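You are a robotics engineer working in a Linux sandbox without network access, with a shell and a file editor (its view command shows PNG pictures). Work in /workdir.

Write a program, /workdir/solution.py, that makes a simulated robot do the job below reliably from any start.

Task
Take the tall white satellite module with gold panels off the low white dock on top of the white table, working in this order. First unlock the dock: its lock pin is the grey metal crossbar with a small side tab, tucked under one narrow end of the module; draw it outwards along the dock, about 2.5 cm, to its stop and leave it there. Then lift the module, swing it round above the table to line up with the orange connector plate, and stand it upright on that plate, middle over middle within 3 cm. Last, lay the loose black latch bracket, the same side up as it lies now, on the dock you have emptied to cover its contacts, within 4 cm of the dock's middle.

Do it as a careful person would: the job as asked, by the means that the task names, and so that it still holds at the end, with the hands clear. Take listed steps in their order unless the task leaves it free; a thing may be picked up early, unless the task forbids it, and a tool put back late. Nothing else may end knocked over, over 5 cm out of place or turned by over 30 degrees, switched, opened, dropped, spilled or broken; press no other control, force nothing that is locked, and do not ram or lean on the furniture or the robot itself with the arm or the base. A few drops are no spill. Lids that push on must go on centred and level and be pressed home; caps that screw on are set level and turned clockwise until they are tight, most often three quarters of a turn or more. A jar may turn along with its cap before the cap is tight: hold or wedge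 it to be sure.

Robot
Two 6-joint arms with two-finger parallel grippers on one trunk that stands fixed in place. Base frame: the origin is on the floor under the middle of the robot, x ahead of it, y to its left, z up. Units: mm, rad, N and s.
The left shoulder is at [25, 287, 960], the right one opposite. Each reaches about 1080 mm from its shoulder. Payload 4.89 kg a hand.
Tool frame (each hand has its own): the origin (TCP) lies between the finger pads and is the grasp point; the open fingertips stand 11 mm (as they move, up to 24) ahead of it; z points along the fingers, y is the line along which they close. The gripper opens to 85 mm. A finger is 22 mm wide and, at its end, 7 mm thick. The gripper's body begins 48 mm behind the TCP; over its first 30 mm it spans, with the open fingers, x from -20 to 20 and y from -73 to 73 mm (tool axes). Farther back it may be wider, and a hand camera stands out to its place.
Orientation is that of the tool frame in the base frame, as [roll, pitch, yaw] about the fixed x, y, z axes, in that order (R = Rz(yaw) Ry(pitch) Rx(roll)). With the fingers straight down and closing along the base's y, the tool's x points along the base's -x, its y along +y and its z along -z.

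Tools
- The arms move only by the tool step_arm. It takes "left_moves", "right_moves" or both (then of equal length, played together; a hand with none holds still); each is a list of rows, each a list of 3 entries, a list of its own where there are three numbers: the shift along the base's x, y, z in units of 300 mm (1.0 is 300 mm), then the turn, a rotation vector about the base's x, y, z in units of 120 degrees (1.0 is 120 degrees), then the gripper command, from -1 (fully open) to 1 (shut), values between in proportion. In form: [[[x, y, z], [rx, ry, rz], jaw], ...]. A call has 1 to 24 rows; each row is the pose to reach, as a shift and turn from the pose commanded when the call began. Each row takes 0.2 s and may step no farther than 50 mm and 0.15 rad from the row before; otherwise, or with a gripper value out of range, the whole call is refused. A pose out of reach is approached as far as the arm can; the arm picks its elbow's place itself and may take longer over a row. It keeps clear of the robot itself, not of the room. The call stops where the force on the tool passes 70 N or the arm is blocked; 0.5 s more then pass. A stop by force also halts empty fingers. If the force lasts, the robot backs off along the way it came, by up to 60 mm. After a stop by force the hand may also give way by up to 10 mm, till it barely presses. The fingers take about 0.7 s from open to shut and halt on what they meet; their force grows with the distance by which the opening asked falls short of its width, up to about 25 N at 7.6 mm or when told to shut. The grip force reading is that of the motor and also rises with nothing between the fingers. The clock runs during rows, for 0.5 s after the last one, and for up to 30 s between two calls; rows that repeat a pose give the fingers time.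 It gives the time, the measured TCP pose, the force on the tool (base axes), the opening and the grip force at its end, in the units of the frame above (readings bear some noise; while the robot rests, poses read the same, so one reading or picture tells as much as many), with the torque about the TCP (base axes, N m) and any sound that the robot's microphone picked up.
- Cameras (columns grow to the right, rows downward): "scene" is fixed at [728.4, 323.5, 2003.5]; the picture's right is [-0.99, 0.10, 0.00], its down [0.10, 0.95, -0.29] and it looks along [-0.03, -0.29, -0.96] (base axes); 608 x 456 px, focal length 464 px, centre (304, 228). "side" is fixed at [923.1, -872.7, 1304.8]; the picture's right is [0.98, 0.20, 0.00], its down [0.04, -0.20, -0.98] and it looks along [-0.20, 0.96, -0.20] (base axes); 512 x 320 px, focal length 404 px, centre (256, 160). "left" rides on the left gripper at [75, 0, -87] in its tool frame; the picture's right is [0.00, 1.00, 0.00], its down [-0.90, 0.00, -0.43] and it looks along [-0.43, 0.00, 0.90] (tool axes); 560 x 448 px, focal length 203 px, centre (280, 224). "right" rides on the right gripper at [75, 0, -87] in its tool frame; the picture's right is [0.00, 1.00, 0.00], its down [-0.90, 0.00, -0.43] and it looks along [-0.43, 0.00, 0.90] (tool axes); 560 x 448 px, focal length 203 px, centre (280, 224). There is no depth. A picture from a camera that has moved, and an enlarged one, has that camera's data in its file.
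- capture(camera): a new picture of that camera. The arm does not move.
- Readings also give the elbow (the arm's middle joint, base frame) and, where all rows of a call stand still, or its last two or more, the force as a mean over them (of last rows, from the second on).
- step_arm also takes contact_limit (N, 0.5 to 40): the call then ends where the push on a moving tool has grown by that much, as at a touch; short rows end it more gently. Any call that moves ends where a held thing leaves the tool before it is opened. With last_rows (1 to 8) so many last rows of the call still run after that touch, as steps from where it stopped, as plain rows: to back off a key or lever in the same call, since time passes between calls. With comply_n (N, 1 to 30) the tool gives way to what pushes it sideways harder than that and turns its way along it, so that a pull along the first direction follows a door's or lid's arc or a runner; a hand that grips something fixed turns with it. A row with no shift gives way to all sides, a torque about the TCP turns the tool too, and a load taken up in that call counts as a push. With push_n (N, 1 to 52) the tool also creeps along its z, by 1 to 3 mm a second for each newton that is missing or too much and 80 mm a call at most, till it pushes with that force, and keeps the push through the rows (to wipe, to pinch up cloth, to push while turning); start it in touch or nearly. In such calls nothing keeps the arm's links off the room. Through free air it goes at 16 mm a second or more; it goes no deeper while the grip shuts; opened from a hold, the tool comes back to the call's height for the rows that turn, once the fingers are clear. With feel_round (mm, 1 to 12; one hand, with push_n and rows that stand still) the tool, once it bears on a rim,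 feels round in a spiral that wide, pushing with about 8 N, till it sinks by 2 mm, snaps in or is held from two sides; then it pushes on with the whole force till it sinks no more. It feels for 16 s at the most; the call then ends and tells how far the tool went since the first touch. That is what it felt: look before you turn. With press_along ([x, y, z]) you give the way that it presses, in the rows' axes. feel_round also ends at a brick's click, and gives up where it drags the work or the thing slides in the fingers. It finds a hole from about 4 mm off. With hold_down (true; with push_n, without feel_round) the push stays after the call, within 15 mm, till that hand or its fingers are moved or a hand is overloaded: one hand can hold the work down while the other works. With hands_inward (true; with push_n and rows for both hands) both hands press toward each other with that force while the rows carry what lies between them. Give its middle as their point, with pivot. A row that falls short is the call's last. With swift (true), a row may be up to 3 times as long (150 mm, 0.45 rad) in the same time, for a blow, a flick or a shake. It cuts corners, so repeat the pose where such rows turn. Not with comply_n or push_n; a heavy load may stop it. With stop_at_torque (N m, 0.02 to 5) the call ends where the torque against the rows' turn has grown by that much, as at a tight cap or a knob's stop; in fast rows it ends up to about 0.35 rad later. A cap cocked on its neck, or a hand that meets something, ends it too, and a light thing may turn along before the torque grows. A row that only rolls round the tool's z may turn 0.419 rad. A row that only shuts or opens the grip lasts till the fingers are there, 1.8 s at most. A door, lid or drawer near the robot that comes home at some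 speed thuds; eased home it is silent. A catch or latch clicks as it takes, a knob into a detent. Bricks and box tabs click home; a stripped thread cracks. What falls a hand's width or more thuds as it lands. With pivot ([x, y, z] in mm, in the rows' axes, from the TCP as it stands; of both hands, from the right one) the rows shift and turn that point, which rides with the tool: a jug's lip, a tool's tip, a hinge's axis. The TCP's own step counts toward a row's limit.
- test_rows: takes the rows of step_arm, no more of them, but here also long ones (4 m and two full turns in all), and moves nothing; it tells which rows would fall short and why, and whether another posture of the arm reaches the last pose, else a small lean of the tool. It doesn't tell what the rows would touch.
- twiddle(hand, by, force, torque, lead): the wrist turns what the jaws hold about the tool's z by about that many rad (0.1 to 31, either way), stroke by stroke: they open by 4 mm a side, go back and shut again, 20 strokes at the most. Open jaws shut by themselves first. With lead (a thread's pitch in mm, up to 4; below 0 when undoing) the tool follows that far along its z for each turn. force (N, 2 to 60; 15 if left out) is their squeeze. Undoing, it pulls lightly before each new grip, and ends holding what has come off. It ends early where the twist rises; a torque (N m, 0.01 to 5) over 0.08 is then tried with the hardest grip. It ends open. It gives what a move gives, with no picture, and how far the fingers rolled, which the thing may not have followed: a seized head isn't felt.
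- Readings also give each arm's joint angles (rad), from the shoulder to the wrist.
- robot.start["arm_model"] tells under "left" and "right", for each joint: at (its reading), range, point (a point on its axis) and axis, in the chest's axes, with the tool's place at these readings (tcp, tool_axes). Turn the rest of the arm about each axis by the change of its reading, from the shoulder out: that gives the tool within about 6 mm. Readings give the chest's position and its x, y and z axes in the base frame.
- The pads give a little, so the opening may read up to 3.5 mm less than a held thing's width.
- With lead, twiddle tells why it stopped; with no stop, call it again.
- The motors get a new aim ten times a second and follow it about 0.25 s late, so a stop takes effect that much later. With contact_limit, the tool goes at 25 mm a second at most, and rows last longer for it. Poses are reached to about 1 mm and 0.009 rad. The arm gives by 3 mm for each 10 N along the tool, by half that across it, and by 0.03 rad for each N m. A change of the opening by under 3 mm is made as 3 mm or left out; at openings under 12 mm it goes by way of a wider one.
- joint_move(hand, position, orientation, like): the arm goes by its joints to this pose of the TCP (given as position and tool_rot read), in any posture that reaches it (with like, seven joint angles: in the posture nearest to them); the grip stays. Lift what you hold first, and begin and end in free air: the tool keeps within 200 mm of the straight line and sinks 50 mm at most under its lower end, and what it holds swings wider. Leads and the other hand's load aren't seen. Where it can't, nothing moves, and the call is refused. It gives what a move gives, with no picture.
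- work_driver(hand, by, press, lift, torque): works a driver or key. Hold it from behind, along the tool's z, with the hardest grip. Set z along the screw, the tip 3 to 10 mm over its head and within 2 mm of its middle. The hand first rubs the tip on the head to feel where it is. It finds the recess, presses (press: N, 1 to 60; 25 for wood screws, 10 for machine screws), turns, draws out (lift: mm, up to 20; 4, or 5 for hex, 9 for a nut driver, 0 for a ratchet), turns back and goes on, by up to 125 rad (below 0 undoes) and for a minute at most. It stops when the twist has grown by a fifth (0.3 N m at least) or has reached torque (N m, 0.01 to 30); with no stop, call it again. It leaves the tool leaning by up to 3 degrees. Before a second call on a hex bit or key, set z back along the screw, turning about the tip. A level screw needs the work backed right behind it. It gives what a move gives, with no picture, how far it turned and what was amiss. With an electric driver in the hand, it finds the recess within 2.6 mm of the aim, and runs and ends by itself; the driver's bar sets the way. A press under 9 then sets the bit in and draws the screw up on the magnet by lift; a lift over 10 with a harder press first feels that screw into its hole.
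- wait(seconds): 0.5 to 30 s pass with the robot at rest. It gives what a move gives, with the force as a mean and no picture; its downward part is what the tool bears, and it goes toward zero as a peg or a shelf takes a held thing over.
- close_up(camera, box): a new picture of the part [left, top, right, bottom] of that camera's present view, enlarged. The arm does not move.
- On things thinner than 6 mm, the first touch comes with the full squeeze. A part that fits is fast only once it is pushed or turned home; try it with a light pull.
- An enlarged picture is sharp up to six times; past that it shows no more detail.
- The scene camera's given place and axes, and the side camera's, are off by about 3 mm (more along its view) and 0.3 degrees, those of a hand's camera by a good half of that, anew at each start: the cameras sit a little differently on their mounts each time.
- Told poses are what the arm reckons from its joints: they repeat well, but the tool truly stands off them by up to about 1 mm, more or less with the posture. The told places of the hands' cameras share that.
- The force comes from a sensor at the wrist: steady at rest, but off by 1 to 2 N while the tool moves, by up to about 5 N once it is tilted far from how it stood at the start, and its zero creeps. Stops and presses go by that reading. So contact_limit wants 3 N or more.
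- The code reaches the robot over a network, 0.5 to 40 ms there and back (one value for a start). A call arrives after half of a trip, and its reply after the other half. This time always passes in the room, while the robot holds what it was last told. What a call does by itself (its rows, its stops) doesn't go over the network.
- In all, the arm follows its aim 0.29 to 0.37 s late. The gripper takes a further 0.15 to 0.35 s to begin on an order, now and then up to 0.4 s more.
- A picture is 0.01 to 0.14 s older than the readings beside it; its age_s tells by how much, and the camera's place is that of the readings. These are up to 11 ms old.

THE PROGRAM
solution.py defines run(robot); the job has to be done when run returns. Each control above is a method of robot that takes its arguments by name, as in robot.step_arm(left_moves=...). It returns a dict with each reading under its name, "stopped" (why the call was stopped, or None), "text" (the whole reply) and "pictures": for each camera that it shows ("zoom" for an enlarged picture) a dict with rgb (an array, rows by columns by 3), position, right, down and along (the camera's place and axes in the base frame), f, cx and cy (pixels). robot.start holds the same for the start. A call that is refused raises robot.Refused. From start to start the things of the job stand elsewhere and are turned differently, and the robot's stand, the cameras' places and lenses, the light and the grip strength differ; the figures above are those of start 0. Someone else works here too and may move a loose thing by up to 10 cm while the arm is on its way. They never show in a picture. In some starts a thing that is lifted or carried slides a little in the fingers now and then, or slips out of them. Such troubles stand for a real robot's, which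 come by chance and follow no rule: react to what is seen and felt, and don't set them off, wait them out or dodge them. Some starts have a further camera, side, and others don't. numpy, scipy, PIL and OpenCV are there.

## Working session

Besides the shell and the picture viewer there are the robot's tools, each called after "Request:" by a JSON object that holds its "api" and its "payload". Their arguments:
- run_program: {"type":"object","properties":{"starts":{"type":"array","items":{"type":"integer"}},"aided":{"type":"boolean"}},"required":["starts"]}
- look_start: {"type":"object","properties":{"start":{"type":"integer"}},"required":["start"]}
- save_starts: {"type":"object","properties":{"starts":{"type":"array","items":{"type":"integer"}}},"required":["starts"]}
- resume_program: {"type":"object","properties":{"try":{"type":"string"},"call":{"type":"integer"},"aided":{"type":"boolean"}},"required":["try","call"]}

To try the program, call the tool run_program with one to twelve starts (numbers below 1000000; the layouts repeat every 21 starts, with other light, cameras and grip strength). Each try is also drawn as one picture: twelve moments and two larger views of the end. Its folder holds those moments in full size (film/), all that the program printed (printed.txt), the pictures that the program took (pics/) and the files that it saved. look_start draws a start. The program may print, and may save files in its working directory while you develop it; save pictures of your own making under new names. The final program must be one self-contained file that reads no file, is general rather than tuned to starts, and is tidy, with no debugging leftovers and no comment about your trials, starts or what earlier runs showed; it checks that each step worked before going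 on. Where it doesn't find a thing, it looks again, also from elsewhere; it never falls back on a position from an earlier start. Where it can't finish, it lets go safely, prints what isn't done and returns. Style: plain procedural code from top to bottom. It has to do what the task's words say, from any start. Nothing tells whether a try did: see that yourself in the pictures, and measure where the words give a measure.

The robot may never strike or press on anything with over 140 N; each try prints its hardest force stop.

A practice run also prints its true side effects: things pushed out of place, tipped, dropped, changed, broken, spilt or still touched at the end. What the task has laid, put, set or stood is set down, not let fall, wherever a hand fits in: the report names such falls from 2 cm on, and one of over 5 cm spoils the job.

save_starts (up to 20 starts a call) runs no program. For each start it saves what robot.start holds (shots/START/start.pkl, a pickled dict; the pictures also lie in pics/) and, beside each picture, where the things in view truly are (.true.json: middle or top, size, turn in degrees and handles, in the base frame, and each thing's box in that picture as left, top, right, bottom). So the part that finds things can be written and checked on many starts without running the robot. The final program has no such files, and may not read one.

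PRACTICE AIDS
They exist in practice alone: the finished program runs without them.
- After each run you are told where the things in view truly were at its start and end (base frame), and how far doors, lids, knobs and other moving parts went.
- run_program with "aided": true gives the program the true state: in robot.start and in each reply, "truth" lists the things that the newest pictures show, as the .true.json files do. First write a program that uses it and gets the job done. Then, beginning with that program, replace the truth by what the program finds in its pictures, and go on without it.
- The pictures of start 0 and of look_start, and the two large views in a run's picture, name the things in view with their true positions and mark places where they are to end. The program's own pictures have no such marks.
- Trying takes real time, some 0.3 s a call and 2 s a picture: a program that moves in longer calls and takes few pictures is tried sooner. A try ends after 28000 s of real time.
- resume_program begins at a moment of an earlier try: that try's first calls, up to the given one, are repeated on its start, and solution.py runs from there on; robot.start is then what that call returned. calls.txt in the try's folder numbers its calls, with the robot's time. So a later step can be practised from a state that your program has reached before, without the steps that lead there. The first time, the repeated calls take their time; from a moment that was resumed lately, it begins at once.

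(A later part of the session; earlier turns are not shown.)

```bash
cd /workdir && cat src/e_task.py
```

```text
# ---------------------------------------------------------------- close looks

def nearest_hands(pose):
    return HANDS if pose[1, 3] > 0 else HANDS[::-1]


def wall_view(hand, module):
    """The direction from which a hand best sees the markers in one of the module's walls."""
    across = module[:3, 1] * np.sign(module[:3, 1] @ (ARM_BASE * MIRROR[hand] - module[:3, 3]))
    return across + 0.4 * Z


def inspect(job, name):
    """Measures a thing at rest with a hand's camera. False if it is not where it was thought to be."""
    pose = job.things[name]
    for hand in nearest_hands(pose):
        park(job, OTHER[hand])
        view = (wall_view(hand, pose), 400) if name == 'module' else (np.array([-0.4, 0, 1]), 320, ['module'])
        if viewpoint(job, hand, spot(pose, 0, 0, SIZE[name][2] / 2), *view):
            picture = snap(job, hand, corners(pose, SIZE[name], 25))
            groups = [[guess] for guess in twisted(pose, (0, -3, 3))]
            seen, share = search(picture, name, groups, 21, upright=name != 'module' and tilt_of(pose) < 1.5)
            log(job, 'inspect', name, hand, seen, share)
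            if share < 0.6 and name != 'plate':
                askew, better = askew_fit(picture, name, pose)
                log(job, 'inspect askew', name, hand, askew, better)
                if better > 0.65:
                    seen, share = askew, better
            if share > 0.5:
                job.things[name] = standing(name, seen)
            return share > 0.5
    raise Trouble(f'no camera could be brought to the {name}')


def measure(job, name):
    """Brings a thing's pose up to date, searching for it if it has moved."""
    search = sightings(job, name)
    while not inspect(job, name):
        job.things[name] = next(search)
    return job.things[name]


# ---------------------------------------------------------------- step 1: the lock pin

TAB = np.array([84.0, -69.5, 73.0])     # the lock pin's tab in the dock's frame, while locked
PIN_TRAVEL = 26.0


def pin_grip(job):
    """A hand, and its pose for pinching the tab from the side, camera underneath."""
    dock = job.things['dock']
    for slope, hand in product((45, 40, 50, 35, 55), nearest_hands(dock)):
        z = Y * np.sin(np.radians(slope)) - Z * np.cos(np.radians(slope))
        pose = pointing(TAB - 17 * z, z, -Y)
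        stations = dock @ np.array([pose @ shift(0, 0, -STAND_OFF), pose, shift(PIN_TRAVEL + 9) @ pose])
        if arm_room(job, hand, stations, ['dock', 'module']).min() > 4:
            return hand, pose
    raise Trouble('no arm reaches the lock pin')


def unlock(job):
    hand, pose = pin_grip(job)
    dock = job.things['dock']
    park(job, OTHER[hand])
    drawn = 0.0
    for short in (0, 3, -2, 5):
        grip = dock @ shift(drawn) @ pose @ shift(0, 0, -short)
        job.jaw[hand] = 40
        travel(job, hand, grip @ shift(0, 0, -STAND_OFF))
        follow(job, hand, [grip @ shift(0, 0, -20)], 20)
        follow(job, hand, [grip], 4, contact_limit=6)
        set_jaw(job, hand, 0)
        squeeze = job.reading[hand + '_finger_force']
        log(job, 'tab', hand)
        at_stop = False
        if 4.5 < opening(job, hand) < 12:
            follow(job, hand, [shift(*(PIN_TRAVEL - 6 - drawn) * dock[:3, 0]) @ tool(job, hand)], 4, contact_limit=20)
            log(job, 'pull1', hand)
            at_stop = not follow(job, hand, [shift(*14 * dock[:3, 0]) @ tool(job, hand)], 1, contact_limit=5)
            drawn = spot(inverse(dock) @ tool(job, hand))[0] - TAB[0]
            at_stop = at_stop and drawn > PIN_TRAVEL - 5 and 4.5 < opening(job, hand) < 12
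            log(job, 'pull2', hand, drawn)
        if at_stop:     # the tab may spring back as the pinch ends, so one finger pushes it home
            set_jaw(job, hand, 18)
            follow(job, hand, [shift(*10 * dock[:3, 0]) @ tool(job, hand)], 1, contact_limit=3)
            log(job, 'pull2 nudge', hand, spot(inverse(dock) @ tool(job, hand))[0] - TAB[0] - drawn)
        set_jaw(job, hand, 36)
        follow(job, hand, [tool(job, hand) @ shift(0, 0, -STAND_OFF)], 20)
        if at_stop:
            job.grips = {'module': module_grips(squeeze), 'bracket': bracket_grips()}
            return
    raise Trouble('the lock pin is not drawn to its stop')


# ---------------------------------------------------------------- carrying

def holds(job, hand, name):
    return 12 < opening(job, hand) < 36 if name == 'module' else abs(opening(job, hand) - BRACKET_WIDTH) < 8


def carry(job, hand, name, way, pace, **options):
    """Moves the held thing. False if it has left the fingers."""
    if not follow(job, hand, way, pace, **options) and holds(job, hand, name):
        raise Trouble(f'the arm was stopped while carrying the {name}')
    return holds(job, hand, name)


def transfer(job, hand, name, way):
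    """Carries the held thing along its way, gently at both ends. False if it has left the fingers."""
    return all(carry(job, hand, name, part, pace) for part, pace in ((way[1:2], 10), (way[2:-1], 28), (way[-1:], 10)))


def release(job, hand, name):
    """Lets go and backs away."""
    set_jaw(job, hand, 48 if name == 'module' else 85)
    job.holder = None
    here = tool(job, hand)
    follow(job, hand, [here @ shift(0, 0, -STAND_OFF) if name == 'module' else shift(0, 0, 45) @ here], 15)


# ---------------------------------------------------------------- step 2: the module

def lean_of(pose):
    """By how much the module's top leans towards its +y (its swing) and towards its +x (its nod)."""
    return np.degrees([np.arctan2(-pose[2, 1], pose[2, 2]), -np.arcsin(pose[2, 0])])


def grip_bar(job, hand, grip):
    """Shuts the fingers on the module's bar, as deep as they go. False if they do not sit well."""
    stand = job.things['module']
    pose, inward = stand @ grip.pose, stand[:3, :3] @ grip.inward
    job.jaw[hand] = 48
    travel(job, hand, stand @ grip.take[0])
    follow(job, hand, [pose @ shift(0, 0, -22)], 20)
    if not follow(job, hand, [shift(*-7 * inward) @ pose], 4, contact_limit=5):
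        log(job, 'early touch', hand)
        return False
    set_jaw(job, hand, grip.width + 2.5)
    log(job, 'narrow', hand)
    follow(job, hand, [shift(*7 * inward) @ pose], 1, contact_limit=6)
    log(job, 'deep', hand, round(inward @ gap(pose, tool(job, hand))[0], 1))
    for _ in range(4):
        set_jaw(job, hand, 0)
        log(job, 'bar shut', hand, round(opening(job, hand) - grip.width, 1))
        if opening(job, hand) < grip.width + 0.2:
            return holds(job, hand, 'module')
        job.jaw[hand] = grip.width + 4
        here = tool(job, hand)
        send(job, hand, [here] * 4 + [shift(*-inward * (1 + 1.3 * (opening(job, hand) - grip.width))) @ here])
    return False


def take_module(job, hand, grip):
    """Takes the module by its bar, tips it and lifts it. False if it is not held."""
    if not grip_bar(job, hand, grip):
        return False
    job.holder, job.in_hand = hand, inverse(grip.pose)
    stand = job.things['module']
    swing, nod = lean_of(stand)
    righted = level(*spot(stand, *EDGE) + 1.3 * abs(nod) * Z, yaw_of(stand)) @ shift(*-EDGE)
    way = [righted @ pose for pose in grip.take[2:-1] if lean_of(pose @ job.in_hand)[0] > swing]
    return carry(job, hand, 'module', [*way, lifted(grip, stand) @ grip.carried], 5, contact_limit=30)


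def watch(job, hand, grip, with_plate):
    """The other hand's look at the held module, and at the plate under it: their poses as that camera
    sees them (None for a thing that is not there)."""
    held, plate = tool(job, hand) @ job.in_hand, job.things['plate']
    picture = snap(job, OTHER[hand], np.vstack([corners(held, SIZE['module'], 30)] + [corners(plate, SIZE['plate'], 15)] * with_plate))
    nods = [held @ about(BAR, grip.pose[:3, 1], nod) for nod in (0, -3, 3, -6, 6, -9, 9, -13, 13)]
    groups = [[nod @ leaning(BAR, swing) for swing in range(-10, 23, 2)] for nod in nods]
    module, share = search(picture, 'module', groups, 12, upright=False)
    rel = inverse(tool(job, hand) @ inverse(grip.pose)) @ module
    log(job, 'watch', 'module', hand, module, share, 'slid', np.round(spot(rel, *BAR) - BAR, 1), round(lean_of(rel)[0], 1))
    if share < 0.5:
        return None, None
    job.in_hand = inverse(tool(job, hand)) @ module
    if not with_plate:
        return module, None
    for span, twists in ((21, (-3, 0, 3)), (66, range(-15, 16, 5))):
        seen, share = search(picture, 'plate', [twisted(plate, twists)], span)
        log(job, 'watch', 'plate', hand, seen, share)
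        if share > 0.55:
            break
    if share < 0.4:
        return module, None
    job.things['plate'] = level(*seen[:2, 3], TABLE, yaw_of(seen))
    return module, seen


def line_up(job, hand, grip, end, goal, edge, over):
    """Brings the held module's lowest edge over its place (shifted by over) on a seat of the plate, or else
    on the table at the end pose. Gives that place as the watching camera sees it, and the edge's height over it."""
    for _ in range(6):
        module, plate = watch(job, hand, grip, goal is not None)
        if module is None or goal is not None and plate is None:
            break
        seat = end if goal is None else level(*plate[:3, 3], yaw_of(plate)) @ SEATS[goal][0]
        swing, nod = lean_of(module)
        dip = 75 * abs(np.sin(np.radians(nod)))
        aim = seat @ shift(*over + dip * Z) @ leaning(edge, swing, nod)
        miss = spot(aim, *edge) - spot(module, *edge)
        log(job, 'miss', hand, np.round(seat[:3, :3].T @ miss, 1), round(wrap(yaw_of(aim) - yaw_of(module)), 1))
        if np.linalg.norm(miss[:2]) < (5 if goal is None else 1.2) and abs(wrap(yaw_of(aim) - yaw_of(module))) < (2 if goal is None else 0.7):
            return seat, over[2] - miss[2]
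        poses = [aim @ about(BAR, X, more) @ inverse(module) @ tool(job, hand) for more in range(0, 13, 4)]
        poses = [pose for pose in poses if arm_room(job, hand, pose, ['module'], ['module']) > 0]
        if not poses or not carry(job, hand, 'module', poses[:1], 10):
            break
    return None, None


def roll_upright(job, hand, module, edge):
    """Rolls the module upright about the edge it has landed on and hands its weight over. Gives the way it went."""
    swing, nod = lean_of(module)
    pivot = np.add(edge, [75 * np.sign(nod), 0, 0])
    rolls = [module @ inverse(leaning(pivot, swing, nod)) @ leaning(pivot, swing * k, nod * k) @ inverse(module) for k in np.linspace(1, 0, 9)]
    here, bar = tool(job, hand), spot(module, *BAR)
    way = np.array(rolls) @ here
    if arm_room(job, hand, np.array([*way, way[-1] @ shift(0, 0, -STAND_OFF)]), ['module'], ['module']).min() < 0:
        way = [shift(*spot(roll, *bar) - bar) @ here for roll in rolls]
        log(job, 'plain roll')
    follow(job, hand, way, 6)
    follow(job, hand, [shift(0, 0, -7) @ tool(job, hand)], 1, contact_limit=9)
    return list(way)


def stand_module(job, hand, grip, end, goal):
    """Stands the hovering module at its end pose, on a seat of the plate or on the table, under the other
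    hand's eye. It hangs aslant, so it is landed on its lowest edge and rolled upright. False if that fails."""
    edge, clearance = ((0, 42, 0), 27) if goal == 0 else (EDGE, 14)
    job.things['module'] = tool(job, hand) @ job.in_hand
    ahead = joints(hand, end @ np.array(grip.put))
    if not viewpoint(job, OTHER[hand], spot(end, 0, 0, 120), wall_view(OTHER[hand], end), 430, others=ahead):
        log(job, 'no viewpoint')
        return False
    aside = 0.0
    for along in (0, 2.5, -2.5, 5, -5):
        seat, height = line_up(job, hand, grip, end, goal, edge, np.array([along, aside, clearance]))
        if seat is None:
            return False
        way = [tool(job, hand)]
        if follow(job, hand, [shift(0, 0, 5 - height) @ way[0]], 2, contact_limit=4):
            follow(job, hand, [shift(0, 0, -8 - height) @ way[0]], 0.7, contact_limit=3)
        log(job, 'touch', hand, round(tool(job, hand)[2, 3] - way[0][2, 3] + height, 1))
        module = watch(job, hand, grip, False)[0]
        if module is not None and min(spot(module @ shift(x), *edge)[2] for x in (-75, 75)) - seat[2, 3] < 7:
            way += roll_upright(job, hand, module, edge)
            module = watch(job, hand, grip, False)[0]
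            off = None if module is None else inverse(seat) @ module
            log(job, 'stood', hand, off)
            centred = off is not None and (goal != 1 or abs(off[1, 3]) + 0.7 * abs(yaw_of(off)) < 1.8 + 0.1 * abs(along))
            if centred and tilt_of(off) < 4 and abs(off[2, 3]) < 7:
                job.things['module'] = end
                return True
            aside -= 0 if off is None else np.clip(0.5 * off[1, 3], -4, 4)
        if not holds(job, hand, 'module') or not carry(job, hand, 'module', way[::-1], 6):
            return False
    return False


def module_is_seated(job):
    pose = inverse(job.things['plate']) @ job.things['module']
    log(job, 'module on plate', pose)
    return np.hypot(*pose[:2, 3]) < 24 and 18 < pose[2, 3] < 52 and tilt_of(pose) < 4 and abs(wrap(2 * yaw_of(pose))) < 16


def move_module(job):
    prices = [cost for _, cost in SEATS]

    def seats():
        return [(job.things['plate'] @ pose, price) for (pose, _), price in zip(SEATS, prices)]

    for _ in range(8):
        start = measure(job, 'module')
        if module_is_seated(job):
            return
        if box_distance(start[None, :3, 3], job.things['plate'], SIZE['plate']) > 40:
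            locate(job, 'plate')
        hand, grip, end, goal = plan(job, 'module', seats())
        log(job, 'plan', job.note, goal, end)
        park(job, OTHER[hand])
        held = take_module(job, hand, grip)
        for attempt in range(4):
            way = held and carry_way(job, 'module', hand, grip, start, end)
            held = held and transfer(job, hand, 'module', way)
            before = job.things['plate']
            if not held or stand_module(job, hand, grip, end, goal) or not holds(job, hand, 'module'):
                break
            log(job, 'back', hand)
            park(job, OTHER[hand])
            held = transfer(job, hand, 'module', way[::-1])
            job.things['module'] = start
            if held:
                locate(job, 'plate')
                if goal is not None and np.linalg.norm(gap(before, job.things['plate'])[0]) < 15:
                    prices[goal] += 100
                _, _, end, goal = plan(job, 'module', seats(), (hand, grip))
                log(job, 'plan', job.note, goal, end)
                park(job, OTHER[hand])
        else:
            raise Trouble('the module cannot be stood on the plate')
        log(job, 'release', hand)
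        release(job, hand, 'module')
        if job.things['module'] is not end:
            grip.cost += 10
            locate(job, 'module')
    raise Trouble('the module is not standing on the plate')


# ---------------------------------------------------------------- step 3: the bracket

def take_bracket(job, hand, grip):
    """Takes the bracket across its waist after a last look at it, and lifts it. False if it is not held."""
    stand = job.things['bracket']
    job.jaw[hand] = 85
    travel(job, hand, stand @ grip.take[0])
    picture = snap(job, hand, corners(stand, SIZE['bracket'], 25))
    seen, share = search(picture, 'bracket', [[stand]], 15)
    log(job, 'last look', hand, inverse(stand) @ seen, share)
    if share < 0.5:
        return False
    stand = shift(*gap(stand, seen)[0][:2]) @ stand
    deeper = 5 if tilt_of(stand) > 3 else 0
    pose = stand @ shift(0, 0, -deeper) @ grip.pose
    follow(job, hand, [stand @ shift(0, 0, 30) @ grip.pose], 20)
    follow(job, hand, [pose], 4, contact_limit=5)
    if np.linalg.norm(gap(tool(job, hand), pose)[0]) > 6 + deeper:
        log(job, 'early touch', hand, np.round(gap(tool(job, hand), pose)[0], 1))
        return False
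    set_jaw(job, hand, 0)
    log(job, 'waist shut', hand)
    if not holds(job, hand, 'bracket'):
        return False
    job.holder = hand
    up = lifted(grip, stand)
    return carry(job, hand, 'bracket', [shift(*gap(stand, up)[0]) @ pose, up @ grip.pose], 8)


def bracket_is_laid(job):
    pose = inverse(job.things['dock']) @ job.things['bracket']
    log(job, 'bracket on dock', pose)
    return np.hypot(*pose[:2, 3]) < 35 and pose[2, 3] > 55 and tilt_of(pose) < 6 and abs(pose[0, 0]) > 0.65


def move_bracket(job):
    for _ in range(8):
        start = measure(job, 'bracket')
        if bracket_is_laid(job):
            return
        hand, grip, end, goal = plan(job, 'bracket', [(job.things['dock'] @ pose, cost) for pose, cost in BEDS])
        log(job, 'plan', job.note, goal, end)
        park(job, OTHER[hand])
        if take_bracket(job, hand, grip) and transfer(job, hand, 'bracket', carry_way(job, 'bracket', hand, grip, start, end)):
            follow(job, hand, [shift(0, 0, -5) @ end @ grip.pose], 2, contact_limit=4)
            log(job, 'laid', hand, np.round(gap(end @ grip.pose, tool(job, hand))[0], 1))
            job.things['bracket'] = end
        release(job, hand, 'bracket')
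        if job.things['bracket'] is not end:
            grip.cost += 10
            locate(job, 'bracket')
    raise Trouble('the bracket is not lying on the dock')


# ---------------------------------------------------------------- the job

def survey(job):
    """Finds the things. The dock is hidden under the module, which stands squarely on it."""
    for name in ('module', 'plate', 'bracket'):
        locate(job, name)
    clutter(job)
    module = measure(job, 'module')
    job.things['dock'] = level(*module[:2, 3], TABLE, yaw_of(module))


def put_down(job):
    """Sets down whatever is held, right where it is."""
    hand = job.holder
    name = next((name for name in ('module', 'bracket') if hand and holds(job, hand, name)), None)
    if name:
        follow(job, hand, [shift(0, 0, -160) @ tool(job, hand)], 4, contact_limit=4)
        if name == 'module':
            roll_upright(job, hand, tool(job, hand) @ job.in_hand, EDGE)
        release(job, hand, name)


def run(robot):
    job = begin(robot)
    steps = [(survey, 'find the things'), (unlock, 'unlock the dock'), (move_module, 'stand the module on the plate'),
             (move_bracket, 'lay the bracket on the dock'), (move_module, 'check that the module still stands on the plate')]
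    try:
        while steps:
            steps[0][0](job)
            steps.pop(0)
    except (Trouble, robot.Refused) as trouble:
        print(f'Stopped: {trouble}. Not done:', '; '.join(text for _, text in steps))
        log(job, 'STOPPED', trouble)
    try:
        put_down(job)
        for hand in HANDS:
            park(job, hand)
    except (Trouble, robot.Refused) as trouble:
        print(f'The arms are not parked: {trouble}')
```

```bash
cd /workdir && cat src/b_vision.py src/c_find.py
```

```text
# ---------------------------------------------------------------- what the things look like

GOLD, ORANGE, DARK, PALE = range(4)


def colour_maps(picture):
    """How gold, orange, dark and pale (not gold) each pixel is; edges are steps of 0.1 to 0.4."""
    if 'maps' not in picture:
        red, green, blue = np.moveaxis(cv2.GaussianBlur(picture['rgb'].astype(np.float32), (0, 0), 0.8), -1, 0)
        orange = (red - green) / (red + green + 20)
        gold = (green - blue) / (green + blue + 20) - 1.5 * np.maximum(orange - 0.1, 0)
        picture['maps'] = np.array([gold, orange, -0.25 * np.log(np.maximum(red, np.maximum(green, blue)) + 10), -gold])
    return picture['maps']


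def mirrored(points):
    return [(side * x, y) for x, y in points for side in (1, -1)]


def slab(points, *heights):
    return np.array([(x, y, z) for x, y in points for z in heights], float)


def barrel(begin, end, y, z, radius):
    around = np.linspace(0, 2 * np.pi, 20, endpoint=False)
    return np.array([(x, y + radius * np.cos(a), z + radius * np.sin(a)) for x in (begin, end) for a in around])


def module_shape():
    """Convex parts as (colour, corners, the way it faces). Parts of no colour only hide others."""
    middle = shift(0, 0, 125.2)
    panel = slab(mirrored([(83.7, 35.4), (83.7, -35.4), (60.2, -45.3), (65.4, 45.1)]), 105.7)
    hinges = [barrel(-54, 54, -45.5, 115, 10), barrel(54, 78, 45.5, 115, 10), barrel(-78, -54, 45.5, 115, 10)]
    parts = [(PALE, np.array([(0, -11, 231), (-9.5, -36, 231), (9.5, -36, 231), (0, -36, 246)]), Z)]
    for face in (np.eye(4), turn(Y, -90), turn(Z, 180) @ turn(Y, -90)):
        parts += [(GOLD, apply(middle @ face, panel), face[:3, 2])]
        parts += [(None, apply(middle @ face, hinge), face[:3, 2]) for hinge in hinges]
    for (x, z), side in product([(80, 88), (86, -79.7), (-80, -87.3), (-86, 80.2)], (1, -1)):
        square = [(x + a, 50.2 * side, z + b) for a, b in product((-5.8, 5.8), repeat=2)]
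        parts += [(DARK, apply(middle, square), side * Y)]
    return parts


def plate_shape():
    bend = [(96.3 + 7 * np.cos(a), side * (46.6 + 7 * np.sin(a))) for a in np.radians([0, 30, 60, 90]) for side in (1, -1)]
    hinges = [barrel(*row, 34.5, 10.1) for row in [(-51.7, 51.7, 56), (52, 101.4, -56), (-101.4, -52, -56)]]
    return [(ORANGE, part, None) for part in [slab(mirrored(bend), 2.1, 25.9), *hinges]]


def bracket_shape():
    half = slab([(0, 32.9), (65.7, 37.1), (73.6, 15), (73.6, -15), (65.7, -35.8), (0, -33.6)], 0.5, 7.4)
    hinges = [barrel(44.3, 65.7, 46, 10.9, 8.9), barrel(25.4, 46.6, -46, 10.9, 8.9)]
    return [(DARK, part * [side, 1, 1], None) for part in [half, *hinges] for side in (1, -1)]


SHAPES = {'module': module_shape(), 'plate': plate_shape(), 'bracket': bracket_shape()}


# ---------------------------------------------------------------- finding things

def outline(picture, name, pose):
    """Points on the thing's visible edges (own frame), their outward normals in the picture, their colours."""
    height, width = picture['rgb'].shape[:2]
    eye = spot(inverse(pose) @ picture['pose'])
    covered = np.zeros((height, width), np.uint8)
    rows = []
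    for colour, points, facing in SHAPES[name]:
        if facing is not None and unit(eye - points.mean(0)) @ facing < 0.2:
            continue
        pixels = project(picture, apply(pose, points))
        ring = cv2.convexHull(pixels.astype(np.float32), returnPoints=False)[:, 0]
        if facing is None or colour is None:
            cv2.fillConvexPoly(covered, np.round(np.clip(pixels[ring], -1e4, 1e4) * 8).astype(np.int32), 1, shift=3)
        for a, b in zip(ring, np.roll(ring, -1)):
            along = pixels[b] - pixels[a]
            count = int(np.linalg.norm(points[b] - points[a]) / 4 + 0.3)
            if colour is not None and count and np.linalg.norm(along) > 4:
                normal = unit(np.array([along[1], -along[0]]))
                rows += [(*(points[a] + k * (points[b] - points[a])), *normal, colour) for k in (np.arange(count) + 0.5) / count]
    rows = np.array(rows).reshape(-1, 6)
    outside = np.round(project(picture, apply(pose, rows[:, :3])) + 3 * rows[:, 3:5]).astype(int)
    shown = np.all((outside > 3) & (outside < [width - 4, height - 4]), 1)
    shown[shown] = covered[outside[shown, 1], outside[shown, 0]] == 0
    return rows[shown, :3], rows[shown, 3:5], rows[shown, 5]


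def contrast(picture, pixels, normals, colours, reach):
    """By how much each edge's colour is stronger just inside than just outside."""
    def sample(at):
        where = [np.broadcast_to(colours, at.shape[:-1]), at[..., 1], at[..., 0]]
        return ndimage.map_coordinates(colour_maps(picture), where, order=1, mode='nearest')
    return sample(pixels - reach * normals) - sample(pixels + reach * normals)


def scale(picture, pose):
    """Pixels to the millimetre at this place."""
    return picture['f'] / max(spot(inverse(picture['pose']) @ pose)[2], 50)


def best_of(picture, name, poses, span):
    """Of these poses, each moved across the view by up to span, the one whose edges fit best."""
    steps = np.array(list(product(np.arange(-span, span + 1, 3.0), repeat=2)))
    best = (-np.inf, poses[0])
    for pose in poses:
        points, normals, colours = outline(picture, name, pose)
        if len(points) > 10:
            moves = steps @ picture['pose'][:3, :2].T
            pixels = project(picture, apply(pose, points) + moves[:, None])
            scores = np.minimum(contrast(picture, pixels, normals, colours, max(2.5 * scale(picture, pose), 1.5)), 0.15).mean(1)
            best = max(best, (scores.max(), shift(*moves[scores.argmax()]) @ pose), key=lambda entry: entry[0])
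    return best[1]


def edges(picture, name, pose, span):
    """The outline's points, normals, the pixels where an edge lies within span (mm), and whether it does."""
    points, normals, colours = outline(picture, name, pose)
    pixels = project(picture, apply(pose, points))
    offsets = np.linspace(-1, 1, 41) * max(span * scale(picture, pose), 2.5)
    steps = contrast(picture, pixels + offsets[:, None, None] * normals, normals, colours, 1.5)
    peak = steps.argmax(0)
    found = (steps.max(0) > 0.035) & (peak > 0) & (peak < 40)
    return points, normals, pixels + offsets[peak, None] * normals, found


def fit(picture, name, pose, upright=True):
    """Refines a pose on the picture's edges. Gives it with the share of the outline that was found there."""
    slack = np.array([50, 50, 3, 0.005, 0.005, 0.3] if upright else [50, 50, 50, 0.3, 0.3, 0.3])
    centre = spot(pose, 0, 0, SIZE[name][2] / 2)
    change = np.zeros(6)

    def moved(by):
        spun = np.eye(4)
        spun[:3, :3] = Rotation.from_rotvec(by[3:]).as_matrix()
        return shift(*(centre + by[:3])) @ spun @ shift(*-centre) @ pose

    for span in (8, 5, 4, 3, 2, 2):
        points, normals, seen, found = edges(picture, name, moved(change), span)
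        if found.sum() < 12:
            return pose, 0.0

        def misses(by):
            return dot(project(picture, apply(moved(by), points)) - seen, normals)

        for _ in range(3):
            miss = misses(change)
            slope = np.array([misses(change + 1e-3 * step) - miss for step in np.eye(6)]).T / 1e-3
            weight = found / (1 + (miss / max(0.25 * span * scale(picture, pose), 0.7)) ** 2) ** 2
            change -= np.linalg.solve(slope.T * weight @ slope + np.diag(slack ** -2), slope.T * weight @ miss + change / slack ** 2)
    return moved(change), float(np.mean(found & (np.abs(misses(change)) < max(0.8 * scale(picture, pose), 1.0))))


def search(picture, name, groups, span, upright=True):
    """The best fit that is reached from any of these groups of poses, and its share of the outline."""
    best = (groups[0][0], 0.0)
    for poses in groups:
        first = fit(picture, name, best_of(picture, name, poses, span), upright)
        best = max(best, first, fit(picture, name, first[0], upright), key=lambda entry: entry[1])
        if best[1] > 0.9:
            break
    return best


GRID = 4.0
GRID_POINTS = np.stack(np.meshgrid(np.arange(250, 1350, GRID), np.arange(-950, 1000, GRID)), -1)


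def from_above(picture, image, height):
    """The image laid out on the level plane at this height."""
    pixels = project(picture, np.dstack([GRID_POINTS, np.full(GRID_POINTS.shape[:2], height)])).astype(np.float32)
    return cv2.remap(image, pixels[..., 0], pixels[..., 1], cv2.INTER_LINEAR)


def table_colour(picture):
    pixels = picture['rgb'].reshape(-1, 3)[::7].astype(np.float32)
    light = pixels.min(1)
    return np.median(pixels[light >= np.percentile(light, 60)], axis=0)


def candidates(picture, name, foot):
    """The likeliest places of the thing, standing at this height, in a whole picture."""
    seen = SHAPES[name][1:2] if name == 'module' else SHAPES[name]
    colour, parts = seen[0][0], [points for _, points, _ in seen]
    white = colour_maps({'rgb': np.tile(table_colour(picture), (3, 3, 1))})[colour, 1, 1]
    low, high = {GOLD: (0.07, 0.16), ORANGE: (0.10, 0.20), DARK: (0.22, 0.34)}[colour]
    strength = np.clip((colour_maps(picture)[colour] - white - low) / (high - low), 0, 1)
    strength = from_above(picture, strength, foot + parts[0][:, 2].max())
    yaws = np.arange(0, 360, 7.5)
    scores = []
    for yaw in yaws:
        inside = np.zeros((75, 75), np.uint8)
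        for points in parts:
            ring = cv2.convexHull(np.round((apply(turn(Z, yaw), points)[:, :2] / GRID + 37) * 8).astype(np.int32))
            cv2.fillConvexPoly(inside, ring, 1, shift=3)
        around = cv2.dilate(inside, np.ones((9, 9), np.uint8)) - inside
        scores.append(cv2.filter2D(strength, -1, inside / inside.sum() - around / around.sum(), borderType=cv2.BORDER_CONSTANT))
    top, yaw = np.max(scores, 0), yaws[np.argmax(scores, 0)]
    peaks = np.argwhere((top == ndimage.maximum_filter(top, 25)) & (top > 0.3))
    peaks = sorted(map(tuple, peaks), key=lambda peak: -top[peak])[:3]
    return [level(*GRID_POINTS[peak], foot, yaw[peak]) for peak in peaks]


# The heights at which each thing may stand: on the dock, the table or the plate.
STANDS = {'module': (975, TABLE, TABLE + 27, TABLE + 44), 'plate': (TABLE,), 'bracket': (TABLE, TABLE + 73)}


def nearest_stand(name, z):
    return min(STANDS[name], key=lambda height: abs(height - z))


def standing(name, pose):
    """The pose made exactly level at one of the thing's heights, if it is nearly so."""
    height = nearest_stand(name, pose[2, 3])
    if tilt_of(pose) > 1.5 or abs(height - pose[2, 3]) > 8:
        return pose
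    return level(*spot(pose, 0, 0, 15)[:2], height, yaw_of(pose))


def twisted(pose, twists):
    return [pose @ turn(Z, twist) for twist in twists]


def level_fit(picture, name, guess):
    """The best fit of the thing standing level near a guess, either way round."""
    fits = [search(picture, name, [twisted(guess, half_turn + np.array([-4, 0, 4]))], 15) for half_turn in (0, 180)]
    return max(fits, key=lambda entry: entry[1])


def askew_fit(picture, name, guess):
    """The best fit of the thing near a guess if it has been dropped and one of its sides is propped up."""
    eye, half = picture['pose'][:3, 3], SIZE[name][2] / 2
    ray = spot(guess, 0, 0, half) - eye
    foot = nearest_stand(name, corners(guess, SIZE[name])[:, 2].min())
    groups = []
    for half_turn, way in product((0, 180), range(0, 360, 90)):
        groups.append([])
        for tilt, aside, twist in product((8, 16, 24, 32, 40), (-30, 0, 30), (-8, 0, 8)):
            pose = turn(Z, yaw_of(guess) + half_turn + twist) @ turn(turn(Z, way + aside)[:3, 0], tilt) @ shift(0, 0, -half)
            height = foot - corners(pose, SIZE[name], -3)[:, 2].min()
            groups[-1].append(shift(*eye + ray * (height - eye[2]) / ray[2]) @ pose)
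    return search(picture, name, groups, 15, upright=False)


def whole_views(job):
    """Whole pictures of the table: the scene camera's, then the hands' from several places."""
    for hand in HANDS:
        park(job, hand)
    yield snap(job, 'scene')
    for y in (-200, 200, -550, 550):
        hand = 'left' if y > 0 else 'right'
        if viewpoint(job, hand, np.array([780.0, y, TABLE]), np.array([-0.5, 0, 1]), 620):
            yield snap(job, hand)
            park(job, hand)


def sightings(job, name):
    """Poses in which the thing is seen on the table, view by view, the likeliest first. Each likely
    place is enlarged, and the thing is tried there at each of its heights, level and then askew."""
    for picture in whole_views(job):
        eye, looks = picture['pose'][:3, 3], []
        for guess in candidates(picture, name, np.mean(STANDS[name])):
            close = snap(job, picture['camera'], corners(guess, SIZE[name], 35))
            ray = spot(guess, 0, 0, SIZE[name][2]) - eye
            looks += [(close, shift(*ray * (foot - guess[2, 3]) / ray[2]) @ guess) for foot in STANDS[name]]
        fits = [level_fit(close, name, guess) for close, guess in looks]
        fits = [(level(*pose[:2, 3], guess[2, 3], yaw_of(pose)), share) for (pose, share), (_, guess) in zip(fits, looks)]
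        if name != 'plate' and all(share < 0.75 for _, share in fits):
            fits += [(pose, share - 0.05) for pose, share in (askew_fit(close, name, guess) for close, guess in looks)]
        for pose, share in sorted(fits, key=lambda entry: -entry[1])[:2]:
            log(job, 'sighting', name, picture['camera'], pose, share)
            if share > 0.6:
                yield pose
    raise Trouble(f'the {name} was not found')


def locate(job, name):
    job.things[name] = next(sightings(job, name))


def clutter(job):
    """Where the scene camera sees something other than bare table, on the grid."""
    picture = snap(job, 'scene')
    colours = (cv2.GaussianBlur(picture['rgb'].astype(np.float32), (0, 0), 1) + 5) / (table_colour(picture) + 5)
    bare = (colours.max(-1) > 0.5) & (colours.max(-1) < 1.35 * colours.min(-1))
    job.clutter = ndimage.binary_opening(from_above(picture, bare.astype(np.float32), TABLE + 15) < 0.5, iterations=2)


def cluttered(job, points):
    cells = np.round((points[..., :2] - GRID_POINTS[0, 0]) / GRID).astype(int)
    rows, columns = job.clutter.shape
    return job.clutter[np.clip(cells[..., 1], 0, rows - 1), np.clip(cells[..., 0], 0, columns - 1)]
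```

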